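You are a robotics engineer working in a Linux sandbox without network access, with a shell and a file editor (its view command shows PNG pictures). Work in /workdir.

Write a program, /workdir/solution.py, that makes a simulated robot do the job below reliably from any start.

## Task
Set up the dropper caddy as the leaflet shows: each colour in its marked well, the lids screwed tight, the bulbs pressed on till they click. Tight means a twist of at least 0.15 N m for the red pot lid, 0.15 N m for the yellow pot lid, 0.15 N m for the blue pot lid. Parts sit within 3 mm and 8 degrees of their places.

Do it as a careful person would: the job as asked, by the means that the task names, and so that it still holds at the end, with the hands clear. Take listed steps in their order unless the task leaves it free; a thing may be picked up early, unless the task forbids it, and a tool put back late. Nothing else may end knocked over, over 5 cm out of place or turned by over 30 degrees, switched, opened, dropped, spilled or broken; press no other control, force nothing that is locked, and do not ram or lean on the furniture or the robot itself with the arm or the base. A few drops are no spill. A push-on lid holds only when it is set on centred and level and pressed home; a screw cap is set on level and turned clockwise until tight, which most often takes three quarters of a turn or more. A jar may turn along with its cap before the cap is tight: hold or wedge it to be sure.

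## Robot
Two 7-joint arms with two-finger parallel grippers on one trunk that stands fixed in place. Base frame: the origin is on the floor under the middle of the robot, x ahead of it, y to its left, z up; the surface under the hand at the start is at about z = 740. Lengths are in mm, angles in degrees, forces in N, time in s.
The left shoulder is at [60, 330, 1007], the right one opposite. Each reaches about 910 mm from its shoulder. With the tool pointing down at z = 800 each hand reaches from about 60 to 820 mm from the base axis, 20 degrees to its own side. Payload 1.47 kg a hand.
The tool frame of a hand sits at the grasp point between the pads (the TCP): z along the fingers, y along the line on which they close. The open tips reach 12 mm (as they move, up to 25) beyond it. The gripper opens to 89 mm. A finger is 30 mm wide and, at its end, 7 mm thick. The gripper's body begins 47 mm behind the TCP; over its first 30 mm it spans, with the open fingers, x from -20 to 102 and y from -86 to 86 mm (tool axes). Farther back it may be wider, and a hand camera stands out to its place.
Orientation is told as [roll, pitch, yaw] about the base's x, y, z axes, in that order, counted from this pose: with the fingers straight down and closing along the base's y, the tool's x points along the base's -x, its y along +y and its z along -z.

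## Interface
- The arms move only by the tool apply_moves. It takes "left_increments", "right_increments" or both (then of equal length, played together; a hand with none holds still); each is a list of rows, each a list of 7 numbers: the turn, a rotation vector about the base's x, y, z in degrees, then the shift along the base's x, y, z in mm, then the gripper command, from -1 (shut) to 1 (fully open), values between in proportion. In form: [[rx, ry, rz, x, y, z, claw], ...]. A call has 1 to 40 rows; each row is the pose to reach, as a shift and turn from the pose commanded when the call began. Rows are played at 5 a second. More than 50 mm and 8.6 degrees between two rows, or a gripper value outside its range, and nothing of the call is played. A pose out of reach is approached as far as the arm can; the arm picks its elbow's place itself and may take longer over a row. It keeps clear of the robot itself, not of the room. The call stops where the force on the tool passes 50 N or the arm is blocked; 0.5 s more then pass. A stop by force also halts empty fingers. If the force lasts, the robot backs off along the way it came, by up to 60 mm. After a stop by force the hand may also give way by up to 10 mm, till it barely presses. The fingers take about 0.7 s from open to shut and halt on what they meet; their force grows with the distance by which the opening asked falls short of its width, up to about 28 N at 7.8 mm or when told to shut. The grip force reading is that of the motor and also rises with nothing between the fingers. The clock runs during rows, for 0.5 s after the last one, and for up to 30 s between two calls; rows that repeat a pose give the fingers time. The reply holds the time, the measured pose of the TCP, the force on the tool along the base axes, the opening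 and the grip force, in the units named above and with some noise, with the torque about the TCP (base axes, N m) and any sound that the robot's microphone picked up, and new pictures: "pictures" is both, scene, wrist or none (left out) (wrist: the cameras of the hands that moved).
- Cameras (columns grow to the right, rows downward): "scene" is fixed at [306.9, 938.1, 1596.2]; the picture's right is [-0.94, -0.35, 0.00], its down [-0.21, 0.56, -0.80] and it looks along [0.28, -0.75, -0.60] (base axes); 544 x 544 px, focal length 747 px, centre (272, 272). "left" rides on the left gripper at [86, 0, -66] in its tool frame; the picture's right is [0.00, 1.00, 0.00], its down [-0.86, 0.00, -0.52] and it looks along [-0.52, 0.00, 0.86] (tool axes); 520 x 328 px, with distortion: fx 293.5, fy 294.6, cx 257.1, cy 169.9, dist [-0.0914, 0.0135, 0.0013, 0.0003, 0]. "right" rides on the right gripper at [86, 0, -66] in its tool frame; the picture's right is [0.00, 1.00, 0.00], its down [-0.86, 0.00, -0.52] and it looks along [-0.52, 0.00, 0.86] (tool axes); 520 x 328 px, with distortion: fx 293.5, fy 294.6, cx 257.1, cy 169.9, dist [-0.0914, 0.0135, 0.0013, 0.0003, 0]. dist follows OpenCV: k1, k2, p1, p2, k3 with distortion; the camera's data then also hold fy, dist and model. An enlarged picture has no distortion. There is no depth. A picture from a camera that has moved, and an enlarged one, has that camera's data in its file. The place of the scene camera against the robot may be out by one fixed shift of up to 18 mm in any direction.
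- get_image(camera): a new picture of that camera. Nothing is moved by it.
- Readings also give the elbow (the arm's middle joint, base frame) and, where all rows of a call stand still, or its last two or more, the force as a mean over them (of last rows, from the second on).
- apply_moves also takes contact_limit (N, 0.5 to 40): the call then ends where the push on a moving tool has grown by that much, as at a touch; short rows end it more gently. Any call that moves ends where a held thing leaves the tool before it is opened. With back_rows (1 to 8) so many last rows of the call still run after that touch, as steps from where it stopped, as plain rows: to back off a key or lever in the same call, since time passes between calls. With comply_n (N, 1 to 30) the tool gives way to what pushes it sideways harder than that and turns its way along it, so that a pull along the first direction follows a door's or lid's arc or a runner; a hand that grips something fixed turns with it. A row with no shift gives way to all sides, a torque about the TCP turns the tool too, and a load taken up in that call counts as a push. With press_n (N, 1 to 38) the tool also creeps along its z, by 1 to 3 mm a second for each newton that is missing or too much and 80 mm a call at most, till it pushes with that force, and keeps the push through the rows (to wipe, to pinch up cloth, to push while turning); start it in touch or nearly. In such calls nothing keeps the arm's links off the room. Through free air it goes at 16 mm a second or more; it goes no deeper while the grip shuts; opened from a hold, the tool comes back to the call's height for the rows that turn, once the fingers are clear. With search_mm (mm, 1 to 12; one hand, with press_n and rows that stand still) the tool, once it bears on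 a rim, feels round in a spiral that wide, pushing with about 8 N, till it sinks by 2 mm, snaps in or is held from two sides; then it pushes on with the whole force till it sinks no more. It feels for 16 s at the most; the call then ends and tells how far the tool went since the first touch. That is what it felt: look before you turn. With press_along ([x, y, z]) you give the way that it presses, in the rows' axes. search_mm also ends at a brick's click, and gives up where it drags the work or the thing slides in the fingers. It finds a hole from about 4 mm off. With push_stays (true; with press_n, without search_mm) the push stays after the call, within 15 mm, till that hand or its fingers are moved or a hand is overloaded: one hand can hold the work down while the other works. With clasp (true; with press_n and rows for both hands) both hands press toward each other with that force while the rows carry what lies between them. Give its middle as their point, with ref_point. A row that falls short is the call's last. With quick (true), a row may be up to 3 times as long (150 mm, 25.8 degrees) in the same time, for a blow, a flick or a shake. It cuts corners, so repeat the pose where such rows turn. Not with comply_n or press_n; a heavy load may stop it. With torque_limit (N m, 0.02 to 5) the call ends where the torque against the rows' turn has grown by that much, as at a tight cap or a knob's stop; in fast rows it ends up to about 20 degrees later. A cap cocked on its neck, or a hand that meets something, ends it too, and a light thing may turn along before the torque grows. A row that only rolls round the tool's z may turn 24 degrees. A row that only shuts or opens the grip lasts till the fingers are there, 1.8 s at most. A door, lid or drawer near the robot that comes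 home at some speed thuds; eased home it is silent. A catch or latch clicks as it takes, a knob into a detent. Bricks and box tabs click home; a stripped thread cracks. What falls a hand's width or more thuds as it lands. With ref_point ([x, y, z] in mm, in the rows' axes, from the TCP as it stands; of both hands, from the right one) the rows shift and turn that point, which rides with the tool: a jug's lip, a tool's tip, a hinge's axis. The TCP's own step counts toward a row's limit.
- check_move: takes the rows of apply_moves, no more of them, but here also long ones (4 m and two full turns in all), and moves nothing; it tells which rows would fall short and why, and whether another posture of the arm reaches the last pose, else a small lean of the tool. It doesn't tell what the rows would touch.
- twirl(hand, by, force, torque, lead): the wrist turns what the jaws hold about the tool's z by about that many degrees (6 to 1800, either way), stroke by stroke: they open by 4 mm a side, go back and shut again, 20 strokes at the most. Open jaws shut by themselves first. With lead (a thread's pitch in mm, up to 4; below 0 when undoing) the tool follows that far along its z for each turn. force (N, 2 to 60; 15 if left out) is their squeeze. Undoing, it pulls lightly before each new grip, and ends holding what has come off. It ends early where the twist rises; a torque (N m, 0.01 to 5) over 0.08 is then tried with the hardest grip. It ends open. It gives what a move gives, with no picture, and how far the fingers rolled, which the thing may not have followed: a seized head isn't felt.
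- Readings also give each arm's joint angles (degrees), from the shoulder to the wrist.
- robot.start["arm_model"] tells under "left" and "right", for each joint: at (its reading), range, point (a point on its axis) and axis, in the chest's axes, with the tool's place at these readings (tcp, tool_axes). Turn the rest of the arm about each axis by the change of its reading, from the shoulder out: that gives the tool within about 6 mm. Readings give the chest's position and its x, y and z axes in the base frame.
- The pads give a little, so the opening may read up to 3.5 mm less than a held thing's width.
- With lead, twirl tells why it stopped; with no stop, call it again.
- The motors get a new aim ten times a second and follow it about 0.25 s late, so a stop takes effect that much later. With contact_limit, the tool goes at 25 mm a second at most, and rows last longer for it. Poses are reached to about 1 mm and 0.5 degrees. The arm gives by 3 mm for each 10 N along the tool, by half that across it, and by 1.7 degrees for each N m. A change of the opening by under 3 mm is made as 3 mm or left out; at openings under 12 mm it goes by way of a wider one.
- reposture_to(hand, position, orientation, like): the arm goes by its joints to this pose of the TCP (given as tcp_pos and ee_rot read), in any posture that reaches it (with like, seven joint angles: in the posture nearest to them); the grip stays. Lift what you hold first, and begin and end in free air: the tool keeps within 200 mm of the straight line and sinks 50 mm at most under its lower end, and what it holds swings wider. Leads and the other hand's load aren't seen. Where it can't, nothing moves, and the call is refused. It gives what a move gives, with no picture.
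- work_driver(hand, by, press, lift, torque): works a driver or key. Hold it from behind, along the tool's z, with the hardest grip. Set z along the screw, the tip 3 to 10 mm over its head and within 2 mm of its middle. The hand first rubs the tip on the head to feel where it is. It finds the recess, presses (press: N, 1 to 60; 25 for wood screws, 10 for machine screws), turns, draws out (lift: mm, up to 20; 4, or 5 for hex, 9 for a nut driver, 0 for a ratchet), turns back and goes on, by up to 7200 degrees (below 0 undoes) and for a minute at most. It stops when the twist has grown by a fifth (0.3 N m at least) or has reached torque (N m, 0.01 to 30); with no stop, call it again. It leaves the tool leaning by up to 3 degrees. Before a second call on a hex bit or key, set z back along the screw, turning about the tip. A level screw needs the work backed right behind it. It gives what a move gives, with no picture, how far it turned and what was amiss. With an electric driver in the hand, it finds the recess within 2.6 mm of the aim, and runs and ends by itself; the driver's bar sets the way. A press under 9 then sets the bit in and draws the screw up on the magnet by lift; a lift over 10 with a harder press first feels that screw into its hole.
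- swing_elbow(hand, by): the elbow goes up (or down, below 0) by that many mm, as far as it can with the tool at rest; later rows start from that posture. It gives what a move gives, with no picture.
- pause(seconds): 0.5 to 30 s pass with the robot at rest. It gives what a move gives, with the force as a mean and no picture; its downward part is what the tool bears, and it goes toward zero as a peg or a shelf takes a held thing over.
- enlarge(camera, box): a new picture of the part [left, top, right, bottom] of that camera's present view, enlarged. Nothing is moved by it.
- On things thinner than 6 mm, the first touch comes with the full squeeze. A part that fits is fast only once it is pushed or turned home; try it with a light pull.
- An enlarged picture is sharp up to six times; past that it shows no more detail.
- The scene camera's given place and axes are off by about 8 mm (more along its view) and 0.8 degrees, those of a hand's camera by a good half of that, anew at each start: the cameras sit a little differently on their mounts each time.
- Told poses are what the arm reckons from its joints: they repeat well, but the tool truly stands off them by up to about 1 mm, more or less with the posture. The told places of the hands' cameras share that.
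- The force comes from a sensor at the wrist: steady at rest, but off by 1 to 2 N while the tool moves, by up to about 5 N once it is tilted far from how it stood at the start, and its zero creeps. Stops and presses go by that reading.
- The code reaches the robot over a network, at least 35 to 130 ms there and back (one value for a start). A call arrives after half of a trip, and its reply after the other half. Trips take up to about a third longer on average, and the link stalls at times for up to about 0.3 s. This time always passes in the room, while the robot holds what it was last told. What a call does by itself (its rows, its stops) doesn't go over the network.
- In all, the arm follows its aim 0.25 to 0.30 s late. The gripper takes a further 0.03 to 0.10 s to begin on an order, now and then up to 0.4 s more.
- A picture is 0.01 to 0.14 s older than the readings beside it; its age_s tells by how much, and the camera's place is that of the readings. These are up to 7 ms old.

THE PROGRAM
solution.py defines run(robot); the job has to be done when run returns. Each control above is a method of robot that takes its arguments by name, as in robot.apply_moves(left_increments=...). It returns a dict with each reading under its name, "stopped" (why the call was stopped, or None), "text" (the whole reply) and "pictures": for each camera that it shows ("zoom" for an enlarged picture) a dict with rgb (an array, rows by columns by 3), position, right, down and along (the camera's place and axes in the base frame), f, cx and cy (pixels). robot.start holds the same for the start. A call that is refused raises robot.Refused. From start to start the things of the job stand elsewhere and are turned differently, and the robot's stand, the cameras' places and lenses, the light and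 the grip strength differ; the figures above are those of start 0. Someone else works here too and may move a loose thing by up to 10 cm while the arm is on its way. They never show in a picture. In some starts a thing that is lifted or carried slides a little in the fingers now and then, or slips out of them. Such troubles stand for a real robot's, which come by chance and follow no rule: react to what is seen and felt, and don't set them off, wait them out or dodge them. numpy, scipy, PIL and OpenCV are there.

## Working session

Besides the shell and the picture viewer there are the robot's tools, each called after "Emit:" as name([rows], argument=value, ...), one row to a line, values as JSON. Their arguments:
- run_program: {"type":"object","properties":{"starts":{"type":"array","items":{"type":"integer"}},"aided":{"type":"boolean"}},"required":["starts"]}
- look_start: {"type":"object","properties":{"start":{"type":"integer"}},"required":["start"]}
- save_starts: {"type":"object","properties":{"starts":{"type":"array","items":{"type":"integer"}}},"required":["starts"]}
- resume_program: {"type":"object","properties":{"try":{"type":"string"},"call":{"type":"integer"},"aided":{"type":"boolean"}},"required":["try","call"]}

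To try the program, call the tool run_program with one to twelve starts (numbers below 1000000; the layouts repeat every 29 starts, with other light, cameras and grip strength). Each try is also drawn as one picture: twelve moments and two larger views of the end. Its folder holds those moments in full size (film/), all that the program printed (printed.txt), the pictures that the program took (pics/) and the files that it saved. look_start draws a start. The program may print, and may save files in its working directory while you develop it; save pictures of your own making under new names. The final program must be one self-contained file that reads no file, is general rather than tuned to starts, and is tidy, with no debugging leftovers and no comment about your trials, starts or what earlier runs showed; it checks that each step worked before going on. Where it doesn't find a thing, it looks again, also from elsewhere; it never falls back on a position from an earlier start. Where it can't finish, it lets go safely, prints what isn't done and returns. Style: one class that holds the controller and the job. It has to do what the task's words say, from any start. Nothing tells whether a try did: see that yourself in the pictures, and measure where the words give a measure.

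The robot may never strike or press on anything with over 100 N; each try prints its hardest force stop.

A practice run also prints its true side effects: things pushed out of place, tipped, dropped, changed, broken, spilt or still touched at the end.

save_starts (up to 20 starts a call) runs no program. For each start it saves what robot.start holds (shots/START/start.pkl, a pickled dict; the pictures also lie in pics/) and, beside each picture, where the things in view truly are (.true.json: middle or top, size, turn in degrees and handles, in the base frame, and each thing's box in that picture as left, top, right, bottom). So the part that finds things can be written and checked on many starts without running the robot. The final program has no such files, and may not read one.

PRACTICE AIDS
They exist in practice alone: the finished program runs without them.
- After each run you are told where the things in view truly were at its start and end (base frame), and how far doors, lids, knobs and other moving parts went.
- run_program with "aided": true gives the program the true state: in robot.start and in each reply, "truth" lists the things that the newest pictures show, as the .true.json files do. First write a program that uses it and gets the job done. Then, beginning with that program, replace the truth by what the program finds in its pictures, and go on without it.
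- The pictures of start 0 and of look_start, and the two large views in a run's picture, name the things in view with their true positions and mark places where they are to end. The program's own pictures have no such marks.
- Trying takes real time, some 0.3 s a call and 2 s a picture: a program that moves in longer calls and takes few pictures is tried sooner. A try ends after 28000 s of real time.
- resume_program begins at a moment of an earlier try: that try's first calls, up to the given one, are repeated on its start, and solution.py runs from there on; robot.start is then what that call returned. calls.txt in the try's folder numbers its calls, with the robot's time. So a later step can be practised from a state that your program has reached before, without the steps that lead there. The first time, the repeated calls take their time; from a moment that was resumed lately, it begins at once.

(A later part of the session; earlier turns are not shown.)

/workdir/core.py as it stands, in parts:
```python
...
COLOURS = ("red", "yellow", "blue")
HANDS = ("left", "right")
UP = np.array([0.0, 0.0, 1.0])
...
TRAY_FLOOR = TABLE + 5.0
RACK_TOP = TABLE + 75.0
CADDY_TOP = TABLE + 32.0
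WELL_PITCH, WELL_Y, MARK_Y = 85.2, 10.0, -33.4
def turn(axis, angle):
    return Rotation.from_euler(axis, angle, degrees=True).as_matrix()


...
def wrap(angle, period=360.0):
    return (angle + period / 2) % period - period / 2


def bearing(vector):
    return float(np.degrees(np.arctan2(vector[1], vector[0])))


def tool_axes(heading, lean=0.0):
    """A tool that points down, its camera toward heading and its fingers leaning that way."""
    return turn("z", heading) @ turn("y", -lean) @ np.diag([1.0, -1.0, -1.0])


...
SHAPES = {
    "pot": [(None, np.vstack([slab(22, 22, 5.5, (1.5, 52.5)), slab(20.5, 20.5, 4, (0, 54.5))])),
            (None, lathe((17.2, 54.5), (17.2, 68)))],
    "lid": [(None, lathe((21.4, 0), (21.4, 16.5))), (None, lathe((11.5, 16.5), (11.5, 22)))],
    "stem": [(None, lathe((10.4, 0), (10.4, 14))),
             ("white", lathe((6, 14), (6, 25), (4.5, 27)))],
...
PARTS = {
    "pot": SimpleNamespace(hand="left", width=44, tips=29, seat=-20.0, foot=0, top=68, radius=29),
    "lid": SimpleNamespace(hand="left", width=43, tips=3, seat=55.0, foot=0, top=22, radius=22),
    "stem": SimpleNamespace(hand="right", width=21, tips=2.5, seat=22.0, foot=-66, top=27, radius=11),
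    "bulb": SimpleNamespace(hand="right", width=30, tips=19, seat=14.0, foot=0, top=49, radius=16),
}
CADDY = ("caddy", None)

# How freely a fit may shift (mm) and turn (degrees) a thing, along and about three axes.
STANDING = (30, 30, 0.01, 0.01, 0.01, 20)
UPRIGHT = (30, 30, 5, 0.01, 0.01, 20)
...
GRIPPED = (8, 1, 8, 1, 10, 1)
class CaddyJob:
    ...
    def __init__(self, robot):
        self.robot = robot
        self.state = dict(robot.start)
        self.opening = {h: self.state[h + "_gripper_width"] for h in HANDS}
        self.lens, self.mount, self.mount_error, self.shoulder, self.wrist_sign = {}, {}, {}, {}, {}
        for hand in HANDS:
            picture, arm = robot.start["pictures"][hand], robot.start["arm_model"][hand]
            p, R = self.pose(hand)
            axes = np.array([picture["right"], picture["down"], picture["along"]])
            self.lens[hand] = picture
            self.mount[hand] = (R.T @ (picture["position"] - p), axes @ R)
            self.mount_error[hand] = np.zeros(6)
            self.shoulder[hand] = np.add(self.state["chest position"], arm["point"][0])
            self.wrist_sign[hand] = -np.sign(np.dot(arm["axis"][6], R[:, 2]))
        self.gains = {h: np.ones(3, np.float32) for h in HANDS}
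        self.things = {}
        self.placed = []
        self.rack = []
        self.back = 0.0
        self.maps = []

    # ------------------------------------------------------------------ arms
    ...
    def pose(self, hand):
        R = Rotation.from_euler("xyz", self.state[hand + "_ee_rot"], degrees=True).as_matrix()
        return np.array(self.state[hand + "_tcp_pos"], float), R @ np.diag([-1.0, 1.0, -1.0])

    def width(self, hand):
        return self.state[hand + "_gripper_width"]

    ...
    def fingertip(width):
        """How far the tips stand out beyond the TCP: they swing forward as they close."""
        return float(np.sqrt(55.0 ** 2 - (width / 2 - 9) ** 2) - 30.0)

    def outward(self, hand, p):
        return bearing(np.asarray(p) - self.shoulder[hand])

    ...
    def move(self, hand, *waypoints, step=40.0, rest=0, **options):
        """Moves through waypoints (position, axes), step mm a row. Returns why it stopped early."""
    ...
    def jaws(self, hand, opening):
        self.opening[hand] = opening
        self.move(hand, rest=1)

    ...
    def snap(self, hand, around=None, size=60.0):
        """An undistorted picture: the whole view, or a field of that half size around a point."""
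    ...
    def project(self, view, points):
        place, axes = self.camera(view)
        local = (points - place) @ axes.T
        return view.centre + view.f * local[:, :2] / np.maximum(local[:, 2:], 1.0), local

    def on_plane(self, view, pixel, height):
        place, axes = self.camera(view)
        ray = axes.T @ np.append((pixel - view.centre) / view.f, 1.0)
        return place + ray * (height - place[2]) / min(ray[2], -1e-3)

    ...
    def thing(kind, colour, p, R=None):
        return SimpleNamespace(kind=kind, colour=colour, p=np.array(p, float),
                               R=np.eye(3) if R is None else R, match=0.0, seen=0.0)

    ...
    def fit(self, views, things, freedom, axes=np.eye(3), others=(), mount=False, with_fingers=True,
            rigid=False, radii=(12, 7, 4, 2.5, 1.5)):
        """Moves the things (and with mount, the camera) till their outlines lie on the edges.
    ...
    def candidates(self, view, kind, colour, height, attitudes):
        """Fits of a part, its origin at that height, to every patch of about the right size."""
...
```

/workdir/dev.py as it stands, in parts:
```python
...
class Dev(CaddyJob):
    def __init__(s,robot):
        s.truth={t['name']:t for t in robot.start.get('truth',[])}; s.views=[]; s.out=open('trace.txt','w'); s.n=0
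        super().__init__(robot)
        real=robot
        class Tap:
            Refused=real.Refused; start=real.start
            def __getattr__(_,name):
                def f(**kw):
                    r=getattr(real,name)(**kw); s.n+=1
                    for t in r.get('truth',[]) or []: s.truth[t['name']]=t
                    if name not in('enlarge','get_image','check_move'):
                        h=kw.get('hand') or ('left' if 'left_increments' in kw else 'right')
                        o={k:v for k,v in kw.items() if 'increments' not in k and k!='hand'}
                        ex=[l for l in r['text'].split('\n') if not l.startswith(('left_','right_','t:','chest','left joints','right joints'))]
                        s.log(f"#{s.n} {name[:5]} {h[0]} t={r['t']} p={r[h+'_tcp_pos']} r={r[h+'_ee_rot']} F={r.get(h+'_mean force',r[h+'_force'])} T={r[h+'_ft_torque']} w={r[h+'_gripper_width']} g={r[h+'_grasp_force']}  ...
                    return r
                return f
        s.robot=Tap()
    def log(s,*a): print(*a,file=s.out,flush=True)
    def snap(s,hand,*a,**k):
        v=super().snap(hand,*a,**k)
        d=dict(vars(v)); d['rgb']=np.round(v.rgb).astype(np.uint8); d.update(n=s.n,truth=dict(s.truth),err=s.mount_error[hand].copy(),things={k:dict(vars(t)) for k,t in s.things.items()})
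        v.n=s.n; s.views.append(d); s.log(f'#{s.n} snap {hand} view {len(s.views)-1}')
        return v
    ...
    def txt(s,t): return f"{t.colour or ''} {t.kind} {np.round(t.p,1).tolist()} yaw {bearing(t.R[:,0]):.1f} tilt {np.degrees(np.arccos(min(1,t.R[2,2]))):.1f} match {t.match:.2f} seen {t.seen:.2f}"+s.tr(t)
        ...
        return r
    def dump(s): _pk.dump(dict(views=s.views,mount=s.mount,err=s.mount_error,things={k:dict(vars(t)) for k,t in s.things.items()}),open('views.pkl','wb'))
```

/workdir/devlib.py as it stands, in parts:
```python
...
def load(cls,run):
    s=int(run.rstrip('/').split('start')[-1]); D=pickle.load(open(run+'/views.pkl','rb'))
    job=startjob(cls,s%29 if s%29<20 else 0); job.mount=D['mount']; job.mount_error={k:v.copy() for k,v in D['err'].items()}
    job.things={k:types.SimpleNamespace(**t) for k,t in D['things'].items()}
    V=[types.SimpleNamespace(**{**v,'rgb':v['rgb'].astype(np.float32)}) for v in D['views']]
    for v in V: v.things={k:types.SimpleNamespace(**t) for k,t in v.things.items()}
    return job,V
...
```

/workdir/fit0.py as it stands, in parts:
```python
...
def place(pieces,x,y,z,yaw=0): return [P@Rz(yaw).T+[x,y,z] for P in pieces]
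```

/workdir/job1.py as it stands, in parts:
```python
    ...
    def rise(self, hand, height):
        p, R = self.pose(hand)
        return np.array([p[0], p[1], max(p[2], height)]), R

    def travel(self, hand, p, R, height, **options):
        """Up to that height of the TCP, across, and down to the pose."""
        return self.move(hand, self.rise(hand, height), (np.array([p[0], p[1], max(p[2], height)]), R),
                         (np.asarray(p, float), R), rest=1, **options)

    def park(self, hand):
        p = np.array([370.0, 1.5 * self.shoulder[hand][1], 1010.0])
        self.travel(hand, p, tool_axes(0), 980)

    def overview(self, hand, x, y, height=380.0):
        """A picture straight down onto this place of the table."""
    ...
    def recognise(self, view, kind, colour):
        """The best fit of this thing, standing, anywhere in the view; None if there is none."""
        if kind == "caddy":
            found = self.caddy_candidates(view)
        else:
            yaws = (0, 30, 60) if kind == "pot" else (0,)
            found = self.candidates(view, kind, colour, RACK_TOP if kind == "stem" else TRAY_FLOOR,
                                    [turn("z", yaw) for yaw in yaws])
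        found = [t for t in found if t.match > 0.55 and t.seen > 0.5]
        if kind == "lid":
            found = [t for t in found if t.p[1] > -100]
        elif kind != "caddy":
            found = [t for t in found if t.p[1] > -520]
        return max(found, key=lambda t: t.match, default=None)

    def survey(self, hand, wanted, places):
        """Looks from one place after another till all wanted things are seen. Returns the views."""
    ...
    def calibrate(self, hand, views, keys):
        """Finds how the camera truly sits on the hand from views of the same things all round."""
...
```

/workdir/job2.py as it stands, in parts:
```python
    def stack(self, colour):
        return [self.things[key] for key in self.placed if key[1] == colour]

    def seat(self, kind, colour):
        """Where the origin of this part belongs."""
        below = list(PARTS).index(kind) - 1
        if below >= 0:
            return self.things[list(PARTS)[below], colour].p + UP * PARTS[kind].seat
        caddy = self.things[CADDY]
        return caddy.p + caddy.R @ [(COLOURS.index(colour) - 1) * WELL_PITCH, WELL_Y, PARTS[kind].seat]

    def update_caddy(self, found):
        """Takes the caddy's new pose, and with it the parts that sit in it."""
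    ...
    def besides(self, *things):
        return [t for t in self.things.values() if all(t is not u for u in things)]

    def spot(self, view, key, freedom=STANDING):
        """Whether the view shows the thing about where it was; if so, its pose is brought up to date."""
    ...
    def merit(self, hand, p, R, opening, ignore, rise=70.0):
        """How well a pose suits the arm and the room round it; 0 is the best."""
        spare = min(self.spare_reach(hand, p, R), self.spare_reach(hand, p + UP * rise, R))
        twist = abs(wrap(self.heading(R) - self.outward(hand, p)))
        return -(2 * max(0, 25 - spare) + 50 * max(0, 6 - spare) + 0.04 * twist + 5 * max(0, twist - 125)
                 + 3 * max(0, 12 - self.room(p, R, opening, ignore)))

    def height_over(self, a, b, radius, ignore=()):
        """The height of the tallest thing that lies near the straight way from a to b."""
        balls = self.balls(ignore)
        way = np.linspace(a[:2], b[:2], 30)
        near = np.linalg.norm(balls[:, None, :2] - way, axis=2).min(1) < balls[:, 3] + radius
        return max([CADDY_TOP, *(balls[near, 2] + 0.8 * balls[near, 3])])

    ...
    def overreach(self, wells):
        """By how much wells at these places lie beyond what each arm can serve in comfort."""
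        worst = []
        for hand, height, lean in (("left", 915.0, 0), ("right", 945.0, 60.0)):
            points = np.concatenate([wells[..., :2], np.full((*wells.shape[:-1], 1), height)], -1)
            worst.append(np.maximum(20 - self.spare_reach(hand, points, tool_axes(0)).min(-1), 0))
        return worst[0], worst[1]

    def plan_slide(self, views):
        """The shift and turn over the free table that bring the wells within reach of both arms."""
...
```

View /workdir/start0/pics/000_scene.png

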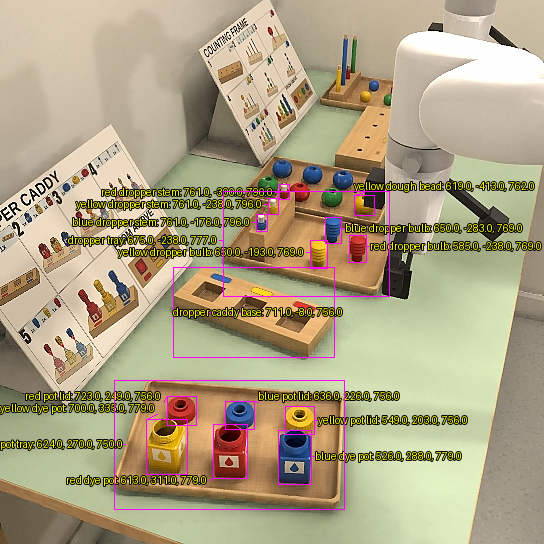

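```bash
cd /workdir && cat devlib.py mont.py tab2.py && ls runs runs/* | head -60 && python3 - <<'E'
import json,glob
f=sorted(glob.glob('shots/0/pics/*.true.json'))
print(f)
d=json.load(open(f[0]))
print(type(d))
for t in (d if isinstance(d,list) else d.get('things',d)): print(t)
E
```

```text
import pickle, numpy as np, cv2, json, types
def draw(job,view,things,others=(),scale=1.5,fingers=True):
    im=cv2.resize(np.clip(view.rgb,0,255).astype(np.uint8)[...,::-1],None,fx=scale,fy=scale)
    for k,paint,pts,n,c in job.outlines(view,things,others,fingers):
        if len(pts):
            for q in job.project(view,pts)[0]: cv2.circle(im,tuple(np.round((q+.5)*scale-.5).astype(int)),1 if scale>1.4 else 0,(255,0,255),-1)
    return im
def sheet(ims,cols,out):
    h=max(i.shape[0] for i in ims);w=max(i.shape[1] for i in ims);rows=-(-len(ims)//cols)
    M=np.zeros((h*rows,w*cols,3),np.uint8)
    for k,i in enumerate(ims): M[k//cols*h:k//cols*h+i.shape[0],k%cols*w:k%cols*w+i.shape[1]]=i
    cv2.imwrite(out,M)
def truth(s):
    th={}
    for c in ('scene','left','right'):
        for t in json.load(open(f'/workdir/shots/{s}/pics/000_{c}.true.json'))['things']: th[t['name']]=t
    return th
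NAME={'pot':'dye pot','lid':'pot lid','stem':'dropper stem','bulb':'dropper bulb'}
def tname(kind,colour): return 'dropper caddy base' if kind=='caddy' else colour+' '+NAME[kind]
def startjob(cls,s):
    return cls(types.SimpleNamespace(start=pickle.load(open(f'/workdir/shots/{s}/start.pkl','rb'))))
def startview(job,h):
    pic=job.lens[h];K=np.array([[pic['f'],0,pic['cx']-.5],[0,pic['fy'],pic['cy']-.5],[0,0,1]]);K2=np.array([[263.4,0,256.4],[0,263.4,170.2],[0,0,1]])
    im=cv2.undistort(pic['rgb'],K,np.array(pic['dist']),None,K2);p,R=job.pose(h)
    return types.SimpleNamespace(hand=h,rgb=cv2.GaussianBlur(im.astype(np.float32),(0,0),.6),f=263.4,centre=K2[:2,2],p=p,R=R,width=88.8)
def load(cls,run):
    s=int(run.rstrip('/').split('start')[-1]); D=pickle.load(open(run+'/views.pkl','rb'))
    job=startjob(cls,s%29 if s%29<20 else 0); job.mount=D['mount']; job.mount_error={k:v.copy() for k,v in D['err'].items()}
    job.things={k:types.SimpleNamespace(**t) for k,t in D['things'].items()}
    V=[types.SimpleNamespace(**{**v,'rgb':v['rgb'].astype(np.float32)}) for v in D['views']]
    for v in V: v.things={k:types.SimpleNamespace(**t) for k,t in v.things.items()}
    return job,V
def crop(job,view,things,others=(),fingers=True,size=300):
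    O=[o for o in job.outlines(view,things,others,fingers) if len(o[2])]
    if not O: return np.zeros((size,size,3),np.uint8)
    P=np.vstack([job.project(view,o[2])[0] for o in O]); c=(P.min(0)+P.max(0))/2; h=(P.max(0)-P.min(0)).max()/2*1.15+4; k=size/2/h
    M=np.array([[k,0,size/2-k*c[0]],[0,k,size/2-k*c[1]]])
    im=cv2.warpAffine(np.clip(view.rgb,0,255).astype(np.uint8)[...,::-1],M,(size,size),flags=cv2.INTER_CUBIC)
    for _,paint,pts,n,_ in O:
        q,l=job.project(view,pts); pm=view.f/l[:,2].mean(); g=job.edges(view,q,n,paint,max(2,2.5*pm))
        for a,b,nn in zip(q,g,n):
            f=lambda z:tuple(np.round(z*k+M[:,2]).astype(int).tolist())
            col=(0,0,0) if np.isnan(b) else (0,255,0) if abs(b)<max(1,.7*pm) else (255,0,255)
            cv2.circle(im,f(a),1,col,-1)
            if not np.isnan(b): cv2.line(im,f(a),f(a+b*nn),col,1)
    return im
import sys
from PIL import Image, ImageDraw
def mont(files,cols,out,scale=1.0,labels=None):
    ims=[Image.open(f).convert('RGB') for f in files]
    w=max(i.width for i in ims);h=max(i.height for i in ims)
    w=int(w*scale);h=int(h*scale)
    rows=(len(ims)+cols-1)//cols
    M=Image.new('RGB',(w*cols,h*rows))
    for k,i in enumerate(ims):
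        i=i.resize((int(i.width*scale),int(i.height*scale)),Image.LANCZOS)
        ImageDraw.Draw(i).text((3,3),labels[k] if labels else files[k][-34:],fill=(255,0,255))
        M.paste(i,((k%cols)*w,(k//cols)*h))
    M.save(out)
if __name__=='__main__':
    mont(sys.argv[4:],int(sys.argv[2]),sys.argv[1],float(sys.argv[3]))
import json,sys,pickle,glob
import numpy as np
for s in sorted(int(p.split('/')[-1]) for p in glob.glob('shots/*')):
    th={}
    for c in ('scene','left','right'):
        for t in json.load(open(f'shots/{s}/pics/000_{c}.true.json'))['things']:
            th[t['name']]=t
    st=pickle.load(open(f'shots/{s}/start.pkl','rb'))
    def f(n):
        t=th.get(n)
        return '-' if t is None else f"{t['centre'][0]:.0f},{t['centre'][1]:.0f}"+(f"/{t['yaw']:.0f}" if 'pot' in n and 'lid' not in n else '')
    print(s, *[' '.join(f(c+' '+k) for c in ('red','yellow','blue'))+' |' for k in ('dye pot','pot lid','dropper stem','dropper bulb')], st['left_tcp_pos'],st['left_ee_rot'],st['right_tcp_pos'],st['right_ee_rot'], set(t['foot_top_z'][0] for t in th.values()))
runs:
002_start0
003_start13
004_start13
005_start3
006_start3
007_start0
007_start11
007_start13
007_start2

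runs/002_start0:
calls.txt
film
film.png
pics
printed.txt
solution.py

runs/003_start13:
calls.txt
film
film.png
pics
printed.txt
solution.py

runs/004_start13:
pics

runs/005_start3:
calls.txt
film
film.png
log.pkl
pics
printed.txt
solution.py

runs/006_start3:
calls.txt
film
film.png
log.pkl
pics
printed.txt
solution.py

runs/007_start0:
calls.txt
film
film.png
pics
printed.txt
solution.py
trace.txt
views.pkl

runs/007_start11:
calls.txt
['shots/0/pics/000_left.true.json', 'shots/0/pics/000_right.true.json', 'shots/0/pics/000_scene.true.json']
<class 'dict'>
{'name': 'dropper caddy base', 'centre': [711.0, -8.0, 756.0], 'size': [270.0, 100.0, 32.0], 'yaw': -8.0, 'tilt': 0, 'foot_top_z': [740.0, 772.0], 'box': [110, 168, 181, 297]}
{'name': 'red dye pot', 'centre': [613.0, 311.0, 779.0], 'size': [44.0, 44.0, 68.0], 'yaw': -71.0, 'tilt': 0, 'foot_top_z': [745.0, 813.0], 'box': [322, 181, 361, 231]}
{'name': 'red dropper stem', 'centre': [761.0, -300.0, 796.0], 'size': [21.0, 21.0, 93.0], 'yaw': -90.0, 'tilt': 0, 'foot_top_z': [749.0, 842.0], 'box': [-18, 273, -2, 292]}
{'name': 'yellow dye pot', 'centre': [700.0, 335.0, 779.0], 'size': [44.0, 44.0, 68.0], 'yaw': -81.0, 'tilt': 0, 'foot_top_z': [745.0, 813.0], 'box': [330, 226, 360, 271]}
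{'name': 'yellow dropper stem', 'centre': [761.0, -238.0, 796.0], 'size': [21.0, 21.0, 93.0], 'yaw': -90.0, 'tilt': 0, 'foot_top_z': [749.0, 842.0], 'box': [8, 275, 28, 295]}
{'name': 'blue dye pot', 'centre': [526.0, 288.0, 779.0], 'size': [44.0, 44.0, 68.0], 'yaw': -72.0, 'tilt': 0, 'foot_top_z': [745.0, 813.0], 'box': [314, 129, 358, 180]}
{'name': 'blue dropper stem', 'centre': [761.0, -176.0, 796.0], 'size': [21.0, 21.0, 93.0], 'yaw': -90.0, 'tilt': 0, 'foot_top_z': [749.0, 842.0], 'box': [41, 277, 60, 296]}
{'name': 'red pot lid', 'centre': [723.0, 249.0, 756.0], 'size': [44.0, 44.0, 22.0], 'yaw': -75.0, 'tilt': 0, 'foot_top_z': [745.0, 767.0], 'box': [282, 234, 307, 258]}
{'name': 'red dropper bulb', 'centre': [585.0, -238.0, 769.0], 'size': [31.0, 31.0, 49.0], 'yaw': -90.0, 'tilt': 0, 'foot_top_z': [745.0, 794.0], 'box': [-20, 169, 13, 199]}
{'name': 'yellow pot lid', 'centre': [549.0, 203.0, 756.0], 'size': [44.0, 44.0, 22.0], 'yaw': -75.0, 'tilt': 0, 'foot_top_z': [745.0, 767.0], 'box': [258, 145, 288, 176]}
{'name': 'yellow dropper bulb', 'centre': [650.0, -193.0, 769.0], 'size': [31.0, 31.0, 49.0], 'yaw': -90.0, 'tilt': 0, 'foot_top_z': [745.0, 794.0], 'box': [18, 202, 51, 232]}
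{'name': 'blue pot lid', 'centre': [636.0, 226.0, 756.0], 'size': [44.0, 44.0, 22.0], 'yaw': -75.0, 'tilt': 0, 'foot_top_z': [745.0, 767.0], 'box': [271, 194, 298, 221]}
{'name': 'blue dropper bulb', 'centre': [650.0, -283.0, 769.0], 'size': [31.0, 31.0, 49.0], 'yaw': -90.0, 'tilt': 0, 'foot_top_z': [745.0, 794.0], 'box': [-20, 200, 6, 229]}
{'name': 'pot tray', 'centre': [624.0, 270.0, 750.0], 'size': [200.0, 310.0, 20.0], 'yaw': -75.0, 'tilt': 0, 'foot_top_z': [740.0, 760.0], 'box': [226, 96, 376, 275]}
{'name': 'yellow dough bead', 'centre': [619.0, -413.0, 762.0], 'size': [45.0, 45.0, 34.0], 'yaw': -82.0, 'tilt': 0, 'foot_top_z': [745.0, 779.0]}
{'name': 'dropper tray', 'centre': [675.0, -238.0, 777.0], 'size': [200.0, 310.0, 75.0], 'yaw': -90.0, 'tilt': 0, 'foot_top_z': [740.0, 815.0], 'box': [-20, 137, 94, 288]}
```

```bash
cd /workdir && python3 - <<'E'
import re
s=open('job1.py').read()
s=s.replace('''        return max(found, key=lambda t: t.match, default=None)
''','''        best = max(found, key=lambda t: t.match, default=None)
        if best is not None:
            best.p = self.on_plane(view, self.project(view, best.p[None])[0][0], SUPPORT[kind])
        return best
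''').replace('''            found = self.candidates(view, kind, colour, RACK_TOP if kind == "stem" else TRAY_FLOOR,
                                    [turn("z", yaw) for yaw in yaws])''','''            found = self.candidates(view, kind, colour, SUPPORT[kind], [turn("z", yaw) for yaw in yaws])''')
open('job1.py','w').write(s)
s=open('core.py').read()
s=s.replace('''CADDY = ("caddy", None)
''','''CADDY = ("caddy", None)
SUPPORT = {"caddy": CADDY_TOP, "pot": TRAY_FLOOR, "lid": TRAY_FLOOR, "stem": RACK_TOP, "bulb": TRAY_FLOOR}
''').replace("        self.maps = []\n","        self.views = []\n        self.held = None\n")
open('core.py','w').write(s)
s=open('dev.py').read()
s=s.replace('s.views=[]','s.shots=[]').replace('s.views.append(d)','s.shots.append(d)').replace('len(s.views)','len(s.shots)').replace('views=s.views','views=s.shots')
open('dev.py','w').write(s)
s=open('job2.py').read()
s=s.replace('''        for hand, height, lean in (("left", 915.0, 0), ("right", 945.0, 60.0)):''','''        for hand, height in (("left", 915.0), ("right", 945.0)):''')
open('job2.py','w').write(s)
E
cat > job3.py <<'E'

    def slide_caddy(self, shift, angle):
        """Takes the wall between two wells and slides the caddy over the table."""
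        opening, wall = 68.0, 39.4

        def grip(side, heading, lean, shift=np.zeros(3), angle=0.0):
            caddy = self.things[CADDY]
            R = tool_axes(bearing(caddy.R[:, 0]) + angle + heading, lean)
            tip = caddy.p + shift + turn("z", angle) @ caddy.R @ [side * WELL_PITCH / 2, WELL_Y, -11]
            return tip - R[:, 2] * self.fingertip(wall), R

        ignore = [self.things[CADDY]]
        hand, *way = max(
            ((h, s, a, lean) for h in HANDS for s in (-1, 1) for a in (-90, 90) for lean in (0, 12, 24)),
            key=lambda o: self.merit(o[0], *grip(*o[1:]), opening, ignore) - 0.3 * o[3]
            + self.merit(o[0], *grip(*o[1:], shift, angle), opening, ignore))
        self.take_over(hand)
        self.opening[hand] = opening
        if not self.approach(hand, CADDY, lambda: grip(*way)):
            return False
        self.jaws(hand, 0)
        held = abs(self.width(hand) - wall) < 4
        if held:
            self.move(hand, grip(*way, shift, angle), step=10, rest=1)
            old = self.things[CADDY]
            self.update_caddy(self.thing(*CADDY, old.p + shift, turn("z", angle) @ old.R))
        self.jaws(hand, opening)
        self.move(hand, self.rise(hand, self.pose(hand)[0][2] + 70))
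        return held and self.spot(self.snap(hand), CADDY)

    def take_over(self, hand):
        """Gets the other hand out of the way."""
        other = HANDS[1 - HANDS.index(hand)]
        if abs(self.pose(other)[0][1]) < 1.4 * abs(self.shoulder[other][1]):
            self.park(other)

    def approach(self, hand, key, grip):
        """Brings the open hand round the thing; grip() gives the pose for where it now is."""
        size = 60.0 if key != CADDY else 200.0
        p, R = grip()
        height = self.height_over(self.pose(hand)[0], p, 70) + 45
        self.travel(hand, p + UP * 55, R, max(height, p[2] + 55))
        for lift in (55, 0):
            before = self.things[key].p
            if not self.spot(self.snap(hand, p, size), key) or np.linalg.norm(self.things[key].p - before) > 8:
                break
            p, R = grip()
            if lift == 0:
                if np.linalg.norm(p - self.pose(hand)[0]) > 0.8:
                    self.move(hand, (p, R), rest=1)
                return True
            if self.move(hand, (p + UP * 45, R), (p, R), step=5, rest=1, contact_limit=6):
                break
        self.move(hand, self.rise(hand, p[2] + 55))
        return False

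    # ------------------------------------------------------------------ taking and placing parts

    def grip_pose(self, kind, origin, heading, lean):
        """The pose of the tool that holds a part upright with its origin there."""
        size, R, back = PARTS[kind], tool_axes(heading, lean), 0.35 * lean
        height = size.tips + (15 - back) * np.sin(np.radians(lean))
        return origin + UP * height - R @ [-back, 0, self.fingertip(size.width)], R

    def best_heading(self, kind, origin, axes, lean, ignore, rise):
        """The merit and the heading of the best grip pose; a pot is held by its flats."""
        size = PARTS[kind]
        headings = (bearing(axes[:, 0]) + np.arange(0, 360, 90) if kind == "pot"
                    else self.outward(size.hand, origin) + np.arange(-120, 121, 15))
        return max((self.merit(size.hand, *self.grip_pose(kind, origin, h, lean), size.width + 22,
                               ignore, rise), h) for h in headings)

    def plan_grip(self, kind, colour):
        """The lean and the heading with which to take the part, so that it can also be put in place."""
        part, caddy = self.things[kind, colour], self.things[CADDY]
        plans = []
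        for lean in (0, 10, 20, 30):
            take = self.best_heading(kind, part.p, part.R, lean, [part], 55 - PARTS[kind].foot / 3)
            put = self.best_heading(kind, self.seat(kind, colour), caddy.R, lean,
                                    [part, caddy, *self.stack(colour)], 55 - PARTS[kind].foot / 2)
            plans.append((take[0] + put[0] - 0.8 * lean, lean, take[1], put[1]))
        return max(plans)[1:]

    def pick(self, kind, colour):
        part, size = self.things[kind, colour], PARTS[kind]
        hand = size.hand
        lean, heading, _ = self.plan_grip(kind, colour)
        yaw = bearing(part.R[:, 0])
        self.opening[hand] = size.width + 22
        if not self.approach(hand, (kind, colour), lambda: self.grip_pose(
                kind, part.p, heading + wrap(bearing(part.R[:, 0]) - yaw, 90), lean)):
            return False
        self.jaws(hand, 0)
        if abs(self.width(hand) - size.width) > 4:
            return False
        self.fit([self.snap(hand, part.p + UP * size.top / 2, 45)], [part], STANDING, others=self.besides(part))
        p, R = self.pose(hand)
        self.held = SimpleNamespace(part=part, hand=hand, lean=lean, offset=R.T @ (part.p - p), axes=R.T @ part.R)
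        return True

    def follow(self):
        """Brings the held part's pose up to date with the hand."""
        p, R = self.pose(self.held.hand)
        self.held.part.p, self.held.part.R = p + R @ self.held.offset, R @ self.held.axes

    def over_seat(self, heading, lift=0.0):
        """The pose of the tool that holds the part upright, that high over its seat."""
        held, part = self.held, self.held.part
        R = tool_axes(heading, held.lean)
        axis = R @ held.axes[:, 2]
        R = Rotation.align_vectors([UP], [axis])[0].as_matrix() @ R
        if part.kind == "pot":
            R = turn("z", wrap(bearing(self.things[CADDY].R[:, 0]) - bearing(R @ held.axes[:, 0]), 90)) @ R
        return self.seat(part.kind, part.colour) + UP * lift - R @ held.offset, R
E
cat > e4.py <<'E'

def setup(j):
    j.park('right')
    L=[(k,c) for k in('pot','lid') for c in COLOURS]+[('caddy',None)]
    v=j.survey('left',L,[(610,280),(580,40),(500,380),(700,300)])
    v.append(j.overview('left',*(j.things['caddy',None].p[:2]-[70,0])))
    j.views+=v
    j.calibrate('left',v,L); j.park('left')
    Rr=[(k,c) for k in('stem','bulb') for c in COLOURS]+[('caddy',None)]
    v=j.survey('right',Rr,[(630,-190),(580,0),(500,-300),(700,-250)])
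    j.views+=v
    j.calibrate('right',v,Rr)
    j.rack=[j.things['stem',c].p+[0,0,z] for c in COLOURS for z in(-22,-55)]
    c=j.things[CADDY]
    j.back=max([t.p[0]+65 for t in j.things.values() if t.kind in('pot','lid')]+[(c.p+SHAPES['caddy'][0][1]@c.R.T)[:,0].max()])
def run(robot):
    j=Dev(robot)
    try:
        setup(j)
        m=j.plan_slide(j.views); j.log('slide',m,j.back)
        if np.abs(m).max()>0:
            for k in range(3):
                ok=j.slide_caddy(np.array([m[0],m[1],0]),m[2]); j.log('slid',ok)
                if ok: break
                j.survey('left',[CADDY],[j.things[CADDY].p[:2]])
        j.take_over('left')
        for c in COLOURS:
            ok=j.pick('pot',c); j.log('pick',ok)
            if not ok: return
            part=j.held.part; h='left'
            hd=j.best_heading('pot',j.seat('pot',c),j.things[CADDY].R,j.held.lean,[part,j.things[CADDY]],55)[1]
            p,R=j.over_seat(hd,60)
            z=j.height_over(part.p,p,50,[part])+12+(j.pose(h)[0][2]-part.p[2])
            j.log('stop',j.travel(h,p,R,z)); j.follow()
            v=j.snap(h); j.spot(v,CADDY)
            t=j.thing('pot',c,part.p,part.R); j.log('  held',j.txt(part)); j.fit([v],[t],GRIPPED,axes=j.pose(h)[1],with_fingers=False)
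            j.move(h,j.over_seat(hd,26),rest=1); j.follow()
            v=j.snap(h); j.spot(v,CADDY)
            j.move(h,j.over_seat(hd,24),rest=1)
            j.log('stop',j.move(h,j.over_seat(hd,-6),step=3,contact_limit=5)); j.follow(); j.log('  held',j.txt(part), j.seat('pot',c))
            j.jaws(h,60); j.held=None; j.placed.append(('pot',c))
            j.move(h,j.rise(h,j.pose(h)[0][2]+60),rest=1); j.spot(j.snap(h,part.p+UP*40),('pot',c),UPRIGHT)
    finally: j.dump()
E
cat core.py job1.py job2.py job3.py dev.py e4.py > solution.py && python3 -c "import solution"
```

```text
(no output)
```

Emit:
run_program(starts=[0,13], aided=true)

```text
start 0: the program ran to its end; ended at 125 s after 75 calls; force stops 0; side effects: none; picture: runs/008_start0/film.png
truly, at the start (base frame, mm): dropper caddy base middle [711.0, -8.0, 756.0], turned -8.0 degrees; red dye pot middle [613.0, 311.0, 779.0], turned -71.0 degrees; red dropper stem middle [761.0, -300.0, 796.0], turned -90.0 degrees; yellow dye pot middle [700.0, 335.0, 779.0], turned -81.0 degrees; yellow dropper stem middle [761.0, -238.0, 796.0], turned -90.0 degrees; blue dye pot middle [526.0, 288.0, 779.0], turned -72.0 degrees; blue dropper stem middle [761.0, -176.0, 796.0], turned -90.0 degrees; red pot lid middle [723.0, 249.0, 756.0], turned -75.0 degrees; red dropper bulb middle [585.0, -238.0, 769.0], turned -90.0 degrees; yellow pot lid middle [549.0, 203.0, 756.0], turned -75.0 degrees; yellow dropper bulb middle [650.0, -193.0, 769.0], turned -90.0 degrees; blue pot lid middle [636.0, 226.0, 756.0], turned -75.0 degrees; blue dropper bulb middle [650.0, -283.0, 769.0], turned -90.0 degrees; pot tray middle [624.0, 270.0, 750.0], turned -75.0 degrees; yellow dough bead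 middle [619.0, -413.0, 762.0], turned -82.0 degrees; dropper tray middle [675.0, -238.0, 777.0], turned -90.0 degrees
truly, at the end (base frame, mm): dropper caddy base middle [562.0, -8.0, 756.0], turned -8.0 degrees; red dye pot middle [478.0, 13.0, 786.0], turned -98.0 degrees; red dropper stem middle [761.0, -300.0, 796.0], turned -90.0 degrees; yellow dye pot middle [563.0, 2.0, 786.0], turned -97.0 degrees; yellow dropper stem middle [761.0, -238.0, 796.0], turned -90.0 degrees; blue dye pot middle [648.0, -9.0, 786.0], turned -97.0 degrees; blue dropper stem middle [761.0, -176.0, 796.0], turned -90.0 degrees; red pot lid middle [723.0, 249.0, 756.0], turned -75.0 degrees; red dropper bulb middle [585.0, -238.0, 769.0], turned -90.0 degrees; yellow pot lid middle [549.0, 203.0, 756.0], turned -75.0 degrees; yellow dropper bulb middle [650.0, -193.0, 769.0], turned -90.0 degrees; blue pot lid middle [636.0, 226.0, 756.0], turned -75.0 degrees; blue dropper bulb middle [650.0, -283.0, 769.0], turned -90.0 degrees; dropper tray middle [675.0, -238.0, 777.0], turned -90.0 degrees; pot tray middle [624.0, 270.0, 750.0], turned -75.0 degrees; dropper caddy leaflet middle [985.0, 87.0, 873.0], turned -92.0 degrees

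start 13: the program ran to its end; ended at 127 s after 78 calls; force stops 0; side effects: none; picture: runs/008_start13/film.png
truly, at the start (base frame, mm): dropper caddy base middle [586.0, 175.0, 756.0], turned -3.0 degrees; red dye pot middle [669.0, 432.0, 779.0], turned -88.0 degrees; red dropper stem middle [753.0, -178.0, 796.0], turned -85.0 degrees; yellow dye pot middle [759.0, 428.0, 779.0], turned -98.0 degrees; yellow dropper stem middle [748.0, -117.0, 796.0], turned -85.0 degrees; blue dye pot middle [579.0, 435.0, 779.0], turned -89.0 degrees; blue dropper stem middle [742.0, -55.0, 796.0], turned -85.0 degrees; red pot lid middle [755.0, 340.0, 756.0], turned -92.0 degrees; red dropper bulb middle [572.0, -133.0, 769.0], turned -85.0 degrees; yellow pot lid middle [575.0, 347.0, 756.0], turned -92.0 degrees; yellow dropper bulb middle [633.0, -82.0, 769.0], turned -85.0 degrees; blue pot lid middle [665.0, 344.0, 756.0], turned -92.0 degrees; blue dropper bulb middle [641.0, -172.0, 769.0], turned -85.0 degrees; blue dough bead middle [564.0, -396.0, 762.0], turned -129.0 degrees; counting frame base middle [633.0, -630.0, 758.0], turned -90.0 degrees; blue dough bead middle [643.0, -398.0, 762.0], turned 12.0 degrees
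truly, at the end (base frame, mm): dropper caddy base middle [507.0, 86.0, 756.0], turned -3.0 degrees; red dye pot middle [423.0, 100.0, 786.0], turned -93.0 degrees; red dropper stem middle [753.0, -178.0, 796.0], turned -85.0 degrees; yellow dye pot middle [507.0, 95.0, 786.0], turned -93.0 degrees; yellow dropper stem middle [748.0, -117.0, 796.0], turned -85.0 degrees; blue dye pot middle [592.0, 91.0, 786.0], turned -93.0 degrees; blue dropper stem middle [742.0, -55.0, 796.0], turned -85.0 degrees; red pot lid middle [755.0, 340.0, 756.0], turned -92.0 degrees; red dropper bulb middle [572.0, -133.0, 769.0], turned -85.0 degrees; yellow pot lid middle [575.0, 347.0, 756.0], turned -92.0 degrees; yellow dropper bulb middle [633.0, -82.0, 769.0], turned -85.0 degrees; blue pot lid middle [665.0, 344.0, 756.0], turned -92.0 degrees; blue dropper bulb middle [641.0, -172.0, 769.0], turned -85.0 degrees; dropper tray middle [662.0, -125.0, 777.0], turned -85.0 degrees; pot tray middle [667.0, 389.0, 750.0], turned -92.0 degrees; dropper caddy leaflet middle [947.0, 89.0, 873.0], turned -91.0 degrees
```

```bash
cd /workdir && sed -n '/^slide/,$p' runs/008_start0/trace.txt | cut -c1-260 | head -75
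```

```text
slide [-150.    0.    0.] 852.0405313410854
#21 apply r t=51.5 p=[370.0, -494.4, 1009.5] r=[0.1, 0.1, -179.8] F=[-0.41, -0.23, 0.0] T=[-0.01, 0.0, -0.01] w=88.8 g=0.1 j7=-18.7  
#22 apply l t=56.0 p=[670.4, 8.9, 839.6] r=[0.2, 0.0, 82.6] F=[0.2, -0.2, -0.1] T=[0.03, 0.03, 0.0] w=68.1 g=0.0 j7=-68.5  
#23 snap left view 9
   fit  caddy [711.4, -8.3, 772.0] yaw -7.6 tilt 0.0 match 0.94 seen 0.85 true [711.0, -8.0] z[740.0, 772.0] yaw -8.0 tilt 0
#24 apply l t=59.2 p=[670.9, 7.1, 784.9] r=[0.1, 0.0, 82.6] F=[0.3, -0.3, 0.1] T=[0.04, 0.04, 0.0] w=68.1 g=0.1 j7=-68.1 {'contact_limit': 6} 
#25 snap left view 10
   fit  caddy [711.7, -8.2, 772.0] yaw -7.8 tilt 0.0 match 0.92 seen 0.54 true [711.0, -8.0] z[740.0, 772.0] yaw -8.0 tilt 0
#26 apply l t=60.8 p=[670.8, 7.1, 785.0] r=[0.0, 0.0, 82.2] F=[-0.19, -0.13, 0.35] T=[-0.14, -0.25, -0.04] w=39.6 g=27.7 j7=-68.4  
#27 apply l t=64.7 p=[521.1, 7.7, 784.7] r=[-0.1, 0.0, 82.5] F=[0.5, 0.8, -0.1] T=[-0.07, -0.54, 0.17] w=39.6 g=27.9 j7=-59.6  
#28 apply l t=66.1 p=[521.1, 7.6, 784.7] r=[-0.1, 0.0, 82.5] F=[0.16, 0.0, -0.02] T=[0.03, 0.01, 0.0] w=67.6 g=0.1 j7=-59.6  
#29 apply l t=67.2 p=[521.2, 7.7, 855.0] r=[-0.2, 0.0, 82.5] F=[0.1, -0.1, -0.3] T=[0.02, 0.01, 0.0] w=67.6 g=0.1 j7=-60.1  
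#30 snap left view 11
   fit  caddy [562.1, -7.9, 772.0] yaw -7.6 tilt 0.0 match 0.93 seen 0.94 true [562.0, -8.0] z[740.0, 772.0] yaw -8.0 tilt 0
slid True
#31 apply l t=71.8 p=[613.2, 310.9, 852.5] r=[0.2, 0.0, -161.7] F=[0.3, -0.2, -0.2] T=[0.04, 0.05, 0.01] w=67.6 g=0.1 j7=13.0  
#32 snap left view 12
   fit red pot [612.9, 311.4, 745.0] yaw 19.1 tilt 0.0 match 1.00 seen 1.00 true [613.0, 311.0] z[745.0, 813.0] yaw -71.0 tilt 0
#33 apply l t=75.1 p=[613.2, 311.5, 796.9] r=[0.2, -0.1, -160.8] F=[0.4, -0.3, 0.0] T=[0.05, 0.06, -0.01] w=67.6 g=0.1 j7=12.3 {'contact_limit': 6} 
#34 snap left view 13
   fit red pot [612.8, 311.8, 745.0] yaw 17.9 tilt 0.0 match 0.63 seen 1.00 true [613.0, 311.0] z[745.0, 813.0] yaw -71.0 tilt 0
#35 apply l t=76.7 p=[613.3, 311.3, 797.3] r=[-0.3, 0.0, -160.7] F=[0.24, -0.14, -0.07] T=[0.05, 0.03, 0.0] w=43.9 g=27.5 j7=12.8  
#36 snap left view 14
   fit red pot [614.5, 311.1, 745.0] yaw 24.6 tilt 0.0 match 0.64 seen 0.55 true [613.0, 311.0] z[745.0, 813.0] yaw -71.0 tilt 0
pick True
#37 apply l t=80.2 p=[477.7, 14.0, 863.9] r=[-0.2, -0.1, 167.0] F=[0.0, -0.1, -0.2] T=[0.0, 0.0, 0.0] w=43.9 g=27.7 j7=22.6  
stop None
#38 snap left view 15
   fit  caddy [562.0, -8.1, 772.0] yaw -7.6 tilt 0.0 match 1.00 seen 0.34 true [562.0, -8.0] z[740.0, 772.0] yaw -8.0 tilt 0
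  held red pot [478.5, 13.1, 811.6] yaw -7.7 tilt 0.1 match 0.64 seen 0.55 true [478.0, 14.0] z[812.0, 880.0] yaw -103.0 tilt 0
   fit red pot [476.5, 13.6, 812.8] yaw -8.2 tilt 2.7 match 0.68 seen 0.96 true [478.0, 14.0] z[812.0, 880.0] yaw -103.0 tilt 0
#39 apply l t=81.6 p=[478.4, 14.7, 830.5] r=[-0.2, -0.1, 167.0] F=[0.2, 0.0, -0.3] T=[0.0, 0.02, 0.0] w=43.9 g=27.6 j7=22.2  
#40 snap left view 16
   fit  caddy [562.1, -8.2, 772.0] yaw -7.7 tilt 0.0 match 0.98 seen 0.31 true [562.0, -8.0] z[740.0, 772.0] yaw -8.0 tilt 0
#41 apply l t=82.8 p=[477.5, 13.3, 828.9] r=[-0.2, -0.1, 167.0] F=[0.0, -0.1, -0.4] T=[0.02, 0.0, 0.0] w=43.9 g=27.6 j7=22.3  
#42 apply l t=84.4 p=[478.8, 12.9, 822.3] r=[-0.2, -0.1, 167.0] F=[0.4, -0.1, 0.4] T=[0.02, 0.03, 0.01] w=43.9 g=27.7 j7=22.2 {'contact_limit': 5} stopped in row 5 (left hand): the force on the tool changed by as much as was asked; the commanded pose now lies 
stop stopped in row 5 (left hand): the force on the tool changed by as much as was asked; the commanded pose now lies on the row's line, as far along as the tool got
  held red pot [479.6, 12.0, 770.0] yaw -7.7 tilt 0.1 match 0.64 seen 0.55 true [479.0, 13.0] z[770.0, 838.0] yaw -103.0 tilt 0 [479.00277545  13.11789665 751.99848474]
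#43 apply l t=85.6 p=[478.6, 13.2, 822.0] r=[-0.5, 0.3, 167.0] F=[0.16, -0.14, 0.09] T=[0.02, 0.02, 0.0] w=60.0 g=0.1 j7=22.7  
#44 apply l t=86.8 p=[478.0, 13.8, 882.6] r=[-0.5, 0.4, 167.0] F=[0.1, -0.2, 0.2] T=[0.03, 0.02, 0.0] w=60.0 g=0.1 j7=23.4  
#45 snap left view 17
   fit red pot [478.4, 12.7, 750.7] yaw -7.9 tilt 0.1 match 1.00 seen 0.74 true [478.0, 13.0] z[752.0, 820.0] yaw -98.0 tilt 0
#46 apply l t=90.4 p=[701.1, 334.3, 851.5] r=[0.1, -0.5, -171.7] F=[-0.1, 0.2, 0.0] T=[-0.02, -0.01, -0.01] w=66.0 g=0.1 j7=1.5  
#47 snap left view 18
   fit yellow pot [700.4, 334.8, 745.0] yaw 9.1 tilt 0.0 match 1.00 seen 1.00 true [700.0, 335.0] z[745.0, 813.0] yaw -81.0 tilt 0
#48 apply l t=93.6 p=[700.7, 334.3, 797.5] r=[-0.1, 0.3, -171.0] F=[-0.2, -0.4, 0.0] T=[0.06, -0.03, 0.0] w=66.0 g=0.2 j7=0.9 {'contact_limit': 6} 
#49 snap left view 19
   fit yellow pot [700.8, 334.3, 745.0] yaw 10.7 tilt 0.0 match 0.78 seen 1.00 true [700.0, 335.0] z[745.0, 813.0] yaw -81.0 tilt 0
#50 apply l t=95.1 p=[700.7, 334.3, 797.7] r=[-0.1, 0.3, -171.0] F=[-0.15, -0.39, 0.08] T=[0.07, -0.04, 0.0] w=43.9 g=28.1 j7=0.9  
#51 snap left view 20
   fit yellow pot [700.8, 334.8, 745.0] yaw 8.2 tilt 0.0 match 0.78 seen 0.57 true [700.0, 334.0] z[745.0, 813.0] yaw -81.0 tilt 0
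pick True
#52 apply l t=98.5 p=[563.3, 1.2, 864.9] r=[0.0, 0.3, 173.5] F=[0.11, -0.19, -0.41] T=[-0.01, 0.04, 0.0] w=43.9 g=26.8 j7=23.9  
stop None
#53 snap left view 21
   fit  caddy [561.7, -7.8, 772.0] yaw -7.7 tilt 0.0 match 1.00 seen 0.45 true [562.0, -8.0] z[740.0, 772.0] yaw -8.0 tilt 0
  held yellow pot [563.5, 1.5, 812.2] yaw -7.3 tilt 0.1 match 0.78 seen 0.57 true [563.0, 1.0] z[812.0, 880.0] yaw -96.0 tilt 0
   fit yellow pot [562.7, 1.7, 812.7] yaw -7.4 tilt 3.2 match 0.67 seen 1.00 true [563.0, 1.0] z[812.0, 880.0] yaw -96.0 tilt 0
#54 apply l t=99.7 p=[562.7, 2.5, 830.6] r=[0.0, 0.2, 173.0] F=[0.4, -0.3, 0.0] T=[0.04, 0.06, 0.0] w=43.9 g=27.4 j7=22.3  
#55 snap left view 22
   fit  caddy [561.6, -7.9, 772.0] yaw -7.6 tilt 0.0 match 1.00 seen 0.40 true [562.0, -8.0] z[740.0, 772.0] yaw -8.0 tilt 0
#56 apply l t=101.1 p=[562.5, 0.9, 829.0] r=[0.0, 0.3, 173.0] F=[0.2, -0.4, -0.4] T=[0.06, 0.03, 0.0] w=43.9 g=27.5 j7=22.4  
#57 apply l t=104.0 p=[563.1, 1.4, 804.7] r=[0.0, 0.3, 173.0] F=[0.1, 0.2, 0.5] T=[-0.01, -0.03, 0.01] w=43.9 g=27.7 j7=22.2 {'contact_limit': 5} stopped in row 11 (left hand): the force on the tool changed by as much as was asked; the commanded pose now lies 
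stop stopped in row 11 (left hand): the force on the tool changed by as much as was asked; the commanded pose now lies on the row's line, as far along as the tool got
  held yellow pot [563.3, 1.7, 752.0] yaw -7.8 tilt 0.1 match 0.78 seen 0.57 true [563.0, 2.0] z[752.0, 820.0] yaw -97.0 tilt 0 [562.96097998   1.97661038 751.99970261]
#58 apply l t=105.2 p=[563.0, 1.4, 804.7] r=[0.0, 0.3, 173.1] F=[0.07, 0.16, 0.1] T=[-0.03, 0.02, 0.01] w=60.0 g=0.1 j7=22.2  
#59 apply l t=106.4 p=[563.7, 1.8, 865.0] r=[0.0, 0.3, 173.1] F=[0.3, -0.3, 0.0] T=[0.05, 0.05, -0.01] w=60.0 g=0.1 j7=22.9  
#60 snap left view 23
   fit yellow pot [563.6, 1.6, 752.9] yaw -6.6 tilt 0.1 match 0.99 seen 0.73 true [563.0, 2.0] z[752.0, 820.0] yaw -97.0 tilt 0
#61 apply l t=109.4 p=[526.3, 288.1, 851.8] r=[-0.3, 0.1, -162.2] F=[0.3, -0.1, 0.0] T=[0.01, 0.05, -0.01] w=66.0 g=0.1 j7=19.8  
#62 snap left view 24
   fit blue pot [526.5, 288.5, 745.0] yaw 17.9 tilt 0.0 match 0.92 seen 1.00 true [526.0, 288.0] z[745.0, 813.0] yaw -72.0 tilt 0
#63 apply l t=112.6 p=[526.6, 288.6, 797.5] r=[0.2, 0.1, -162.3] F=[0.1, 0.2, 0.0] T=[-0.03, 0.01, 0.0] w=66.0 g=0.1 j7=16.2 {'contact_limit': 6} 
#64 snap left view 25
   fit blue pot [526.2, 288.5, 745.0] yaw 18.3 tilt 0.0 match 0.76 seen 1.00 true [526.0, 288.0] z[745.0, 813.0] yaw -72.0 tilt 0
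```

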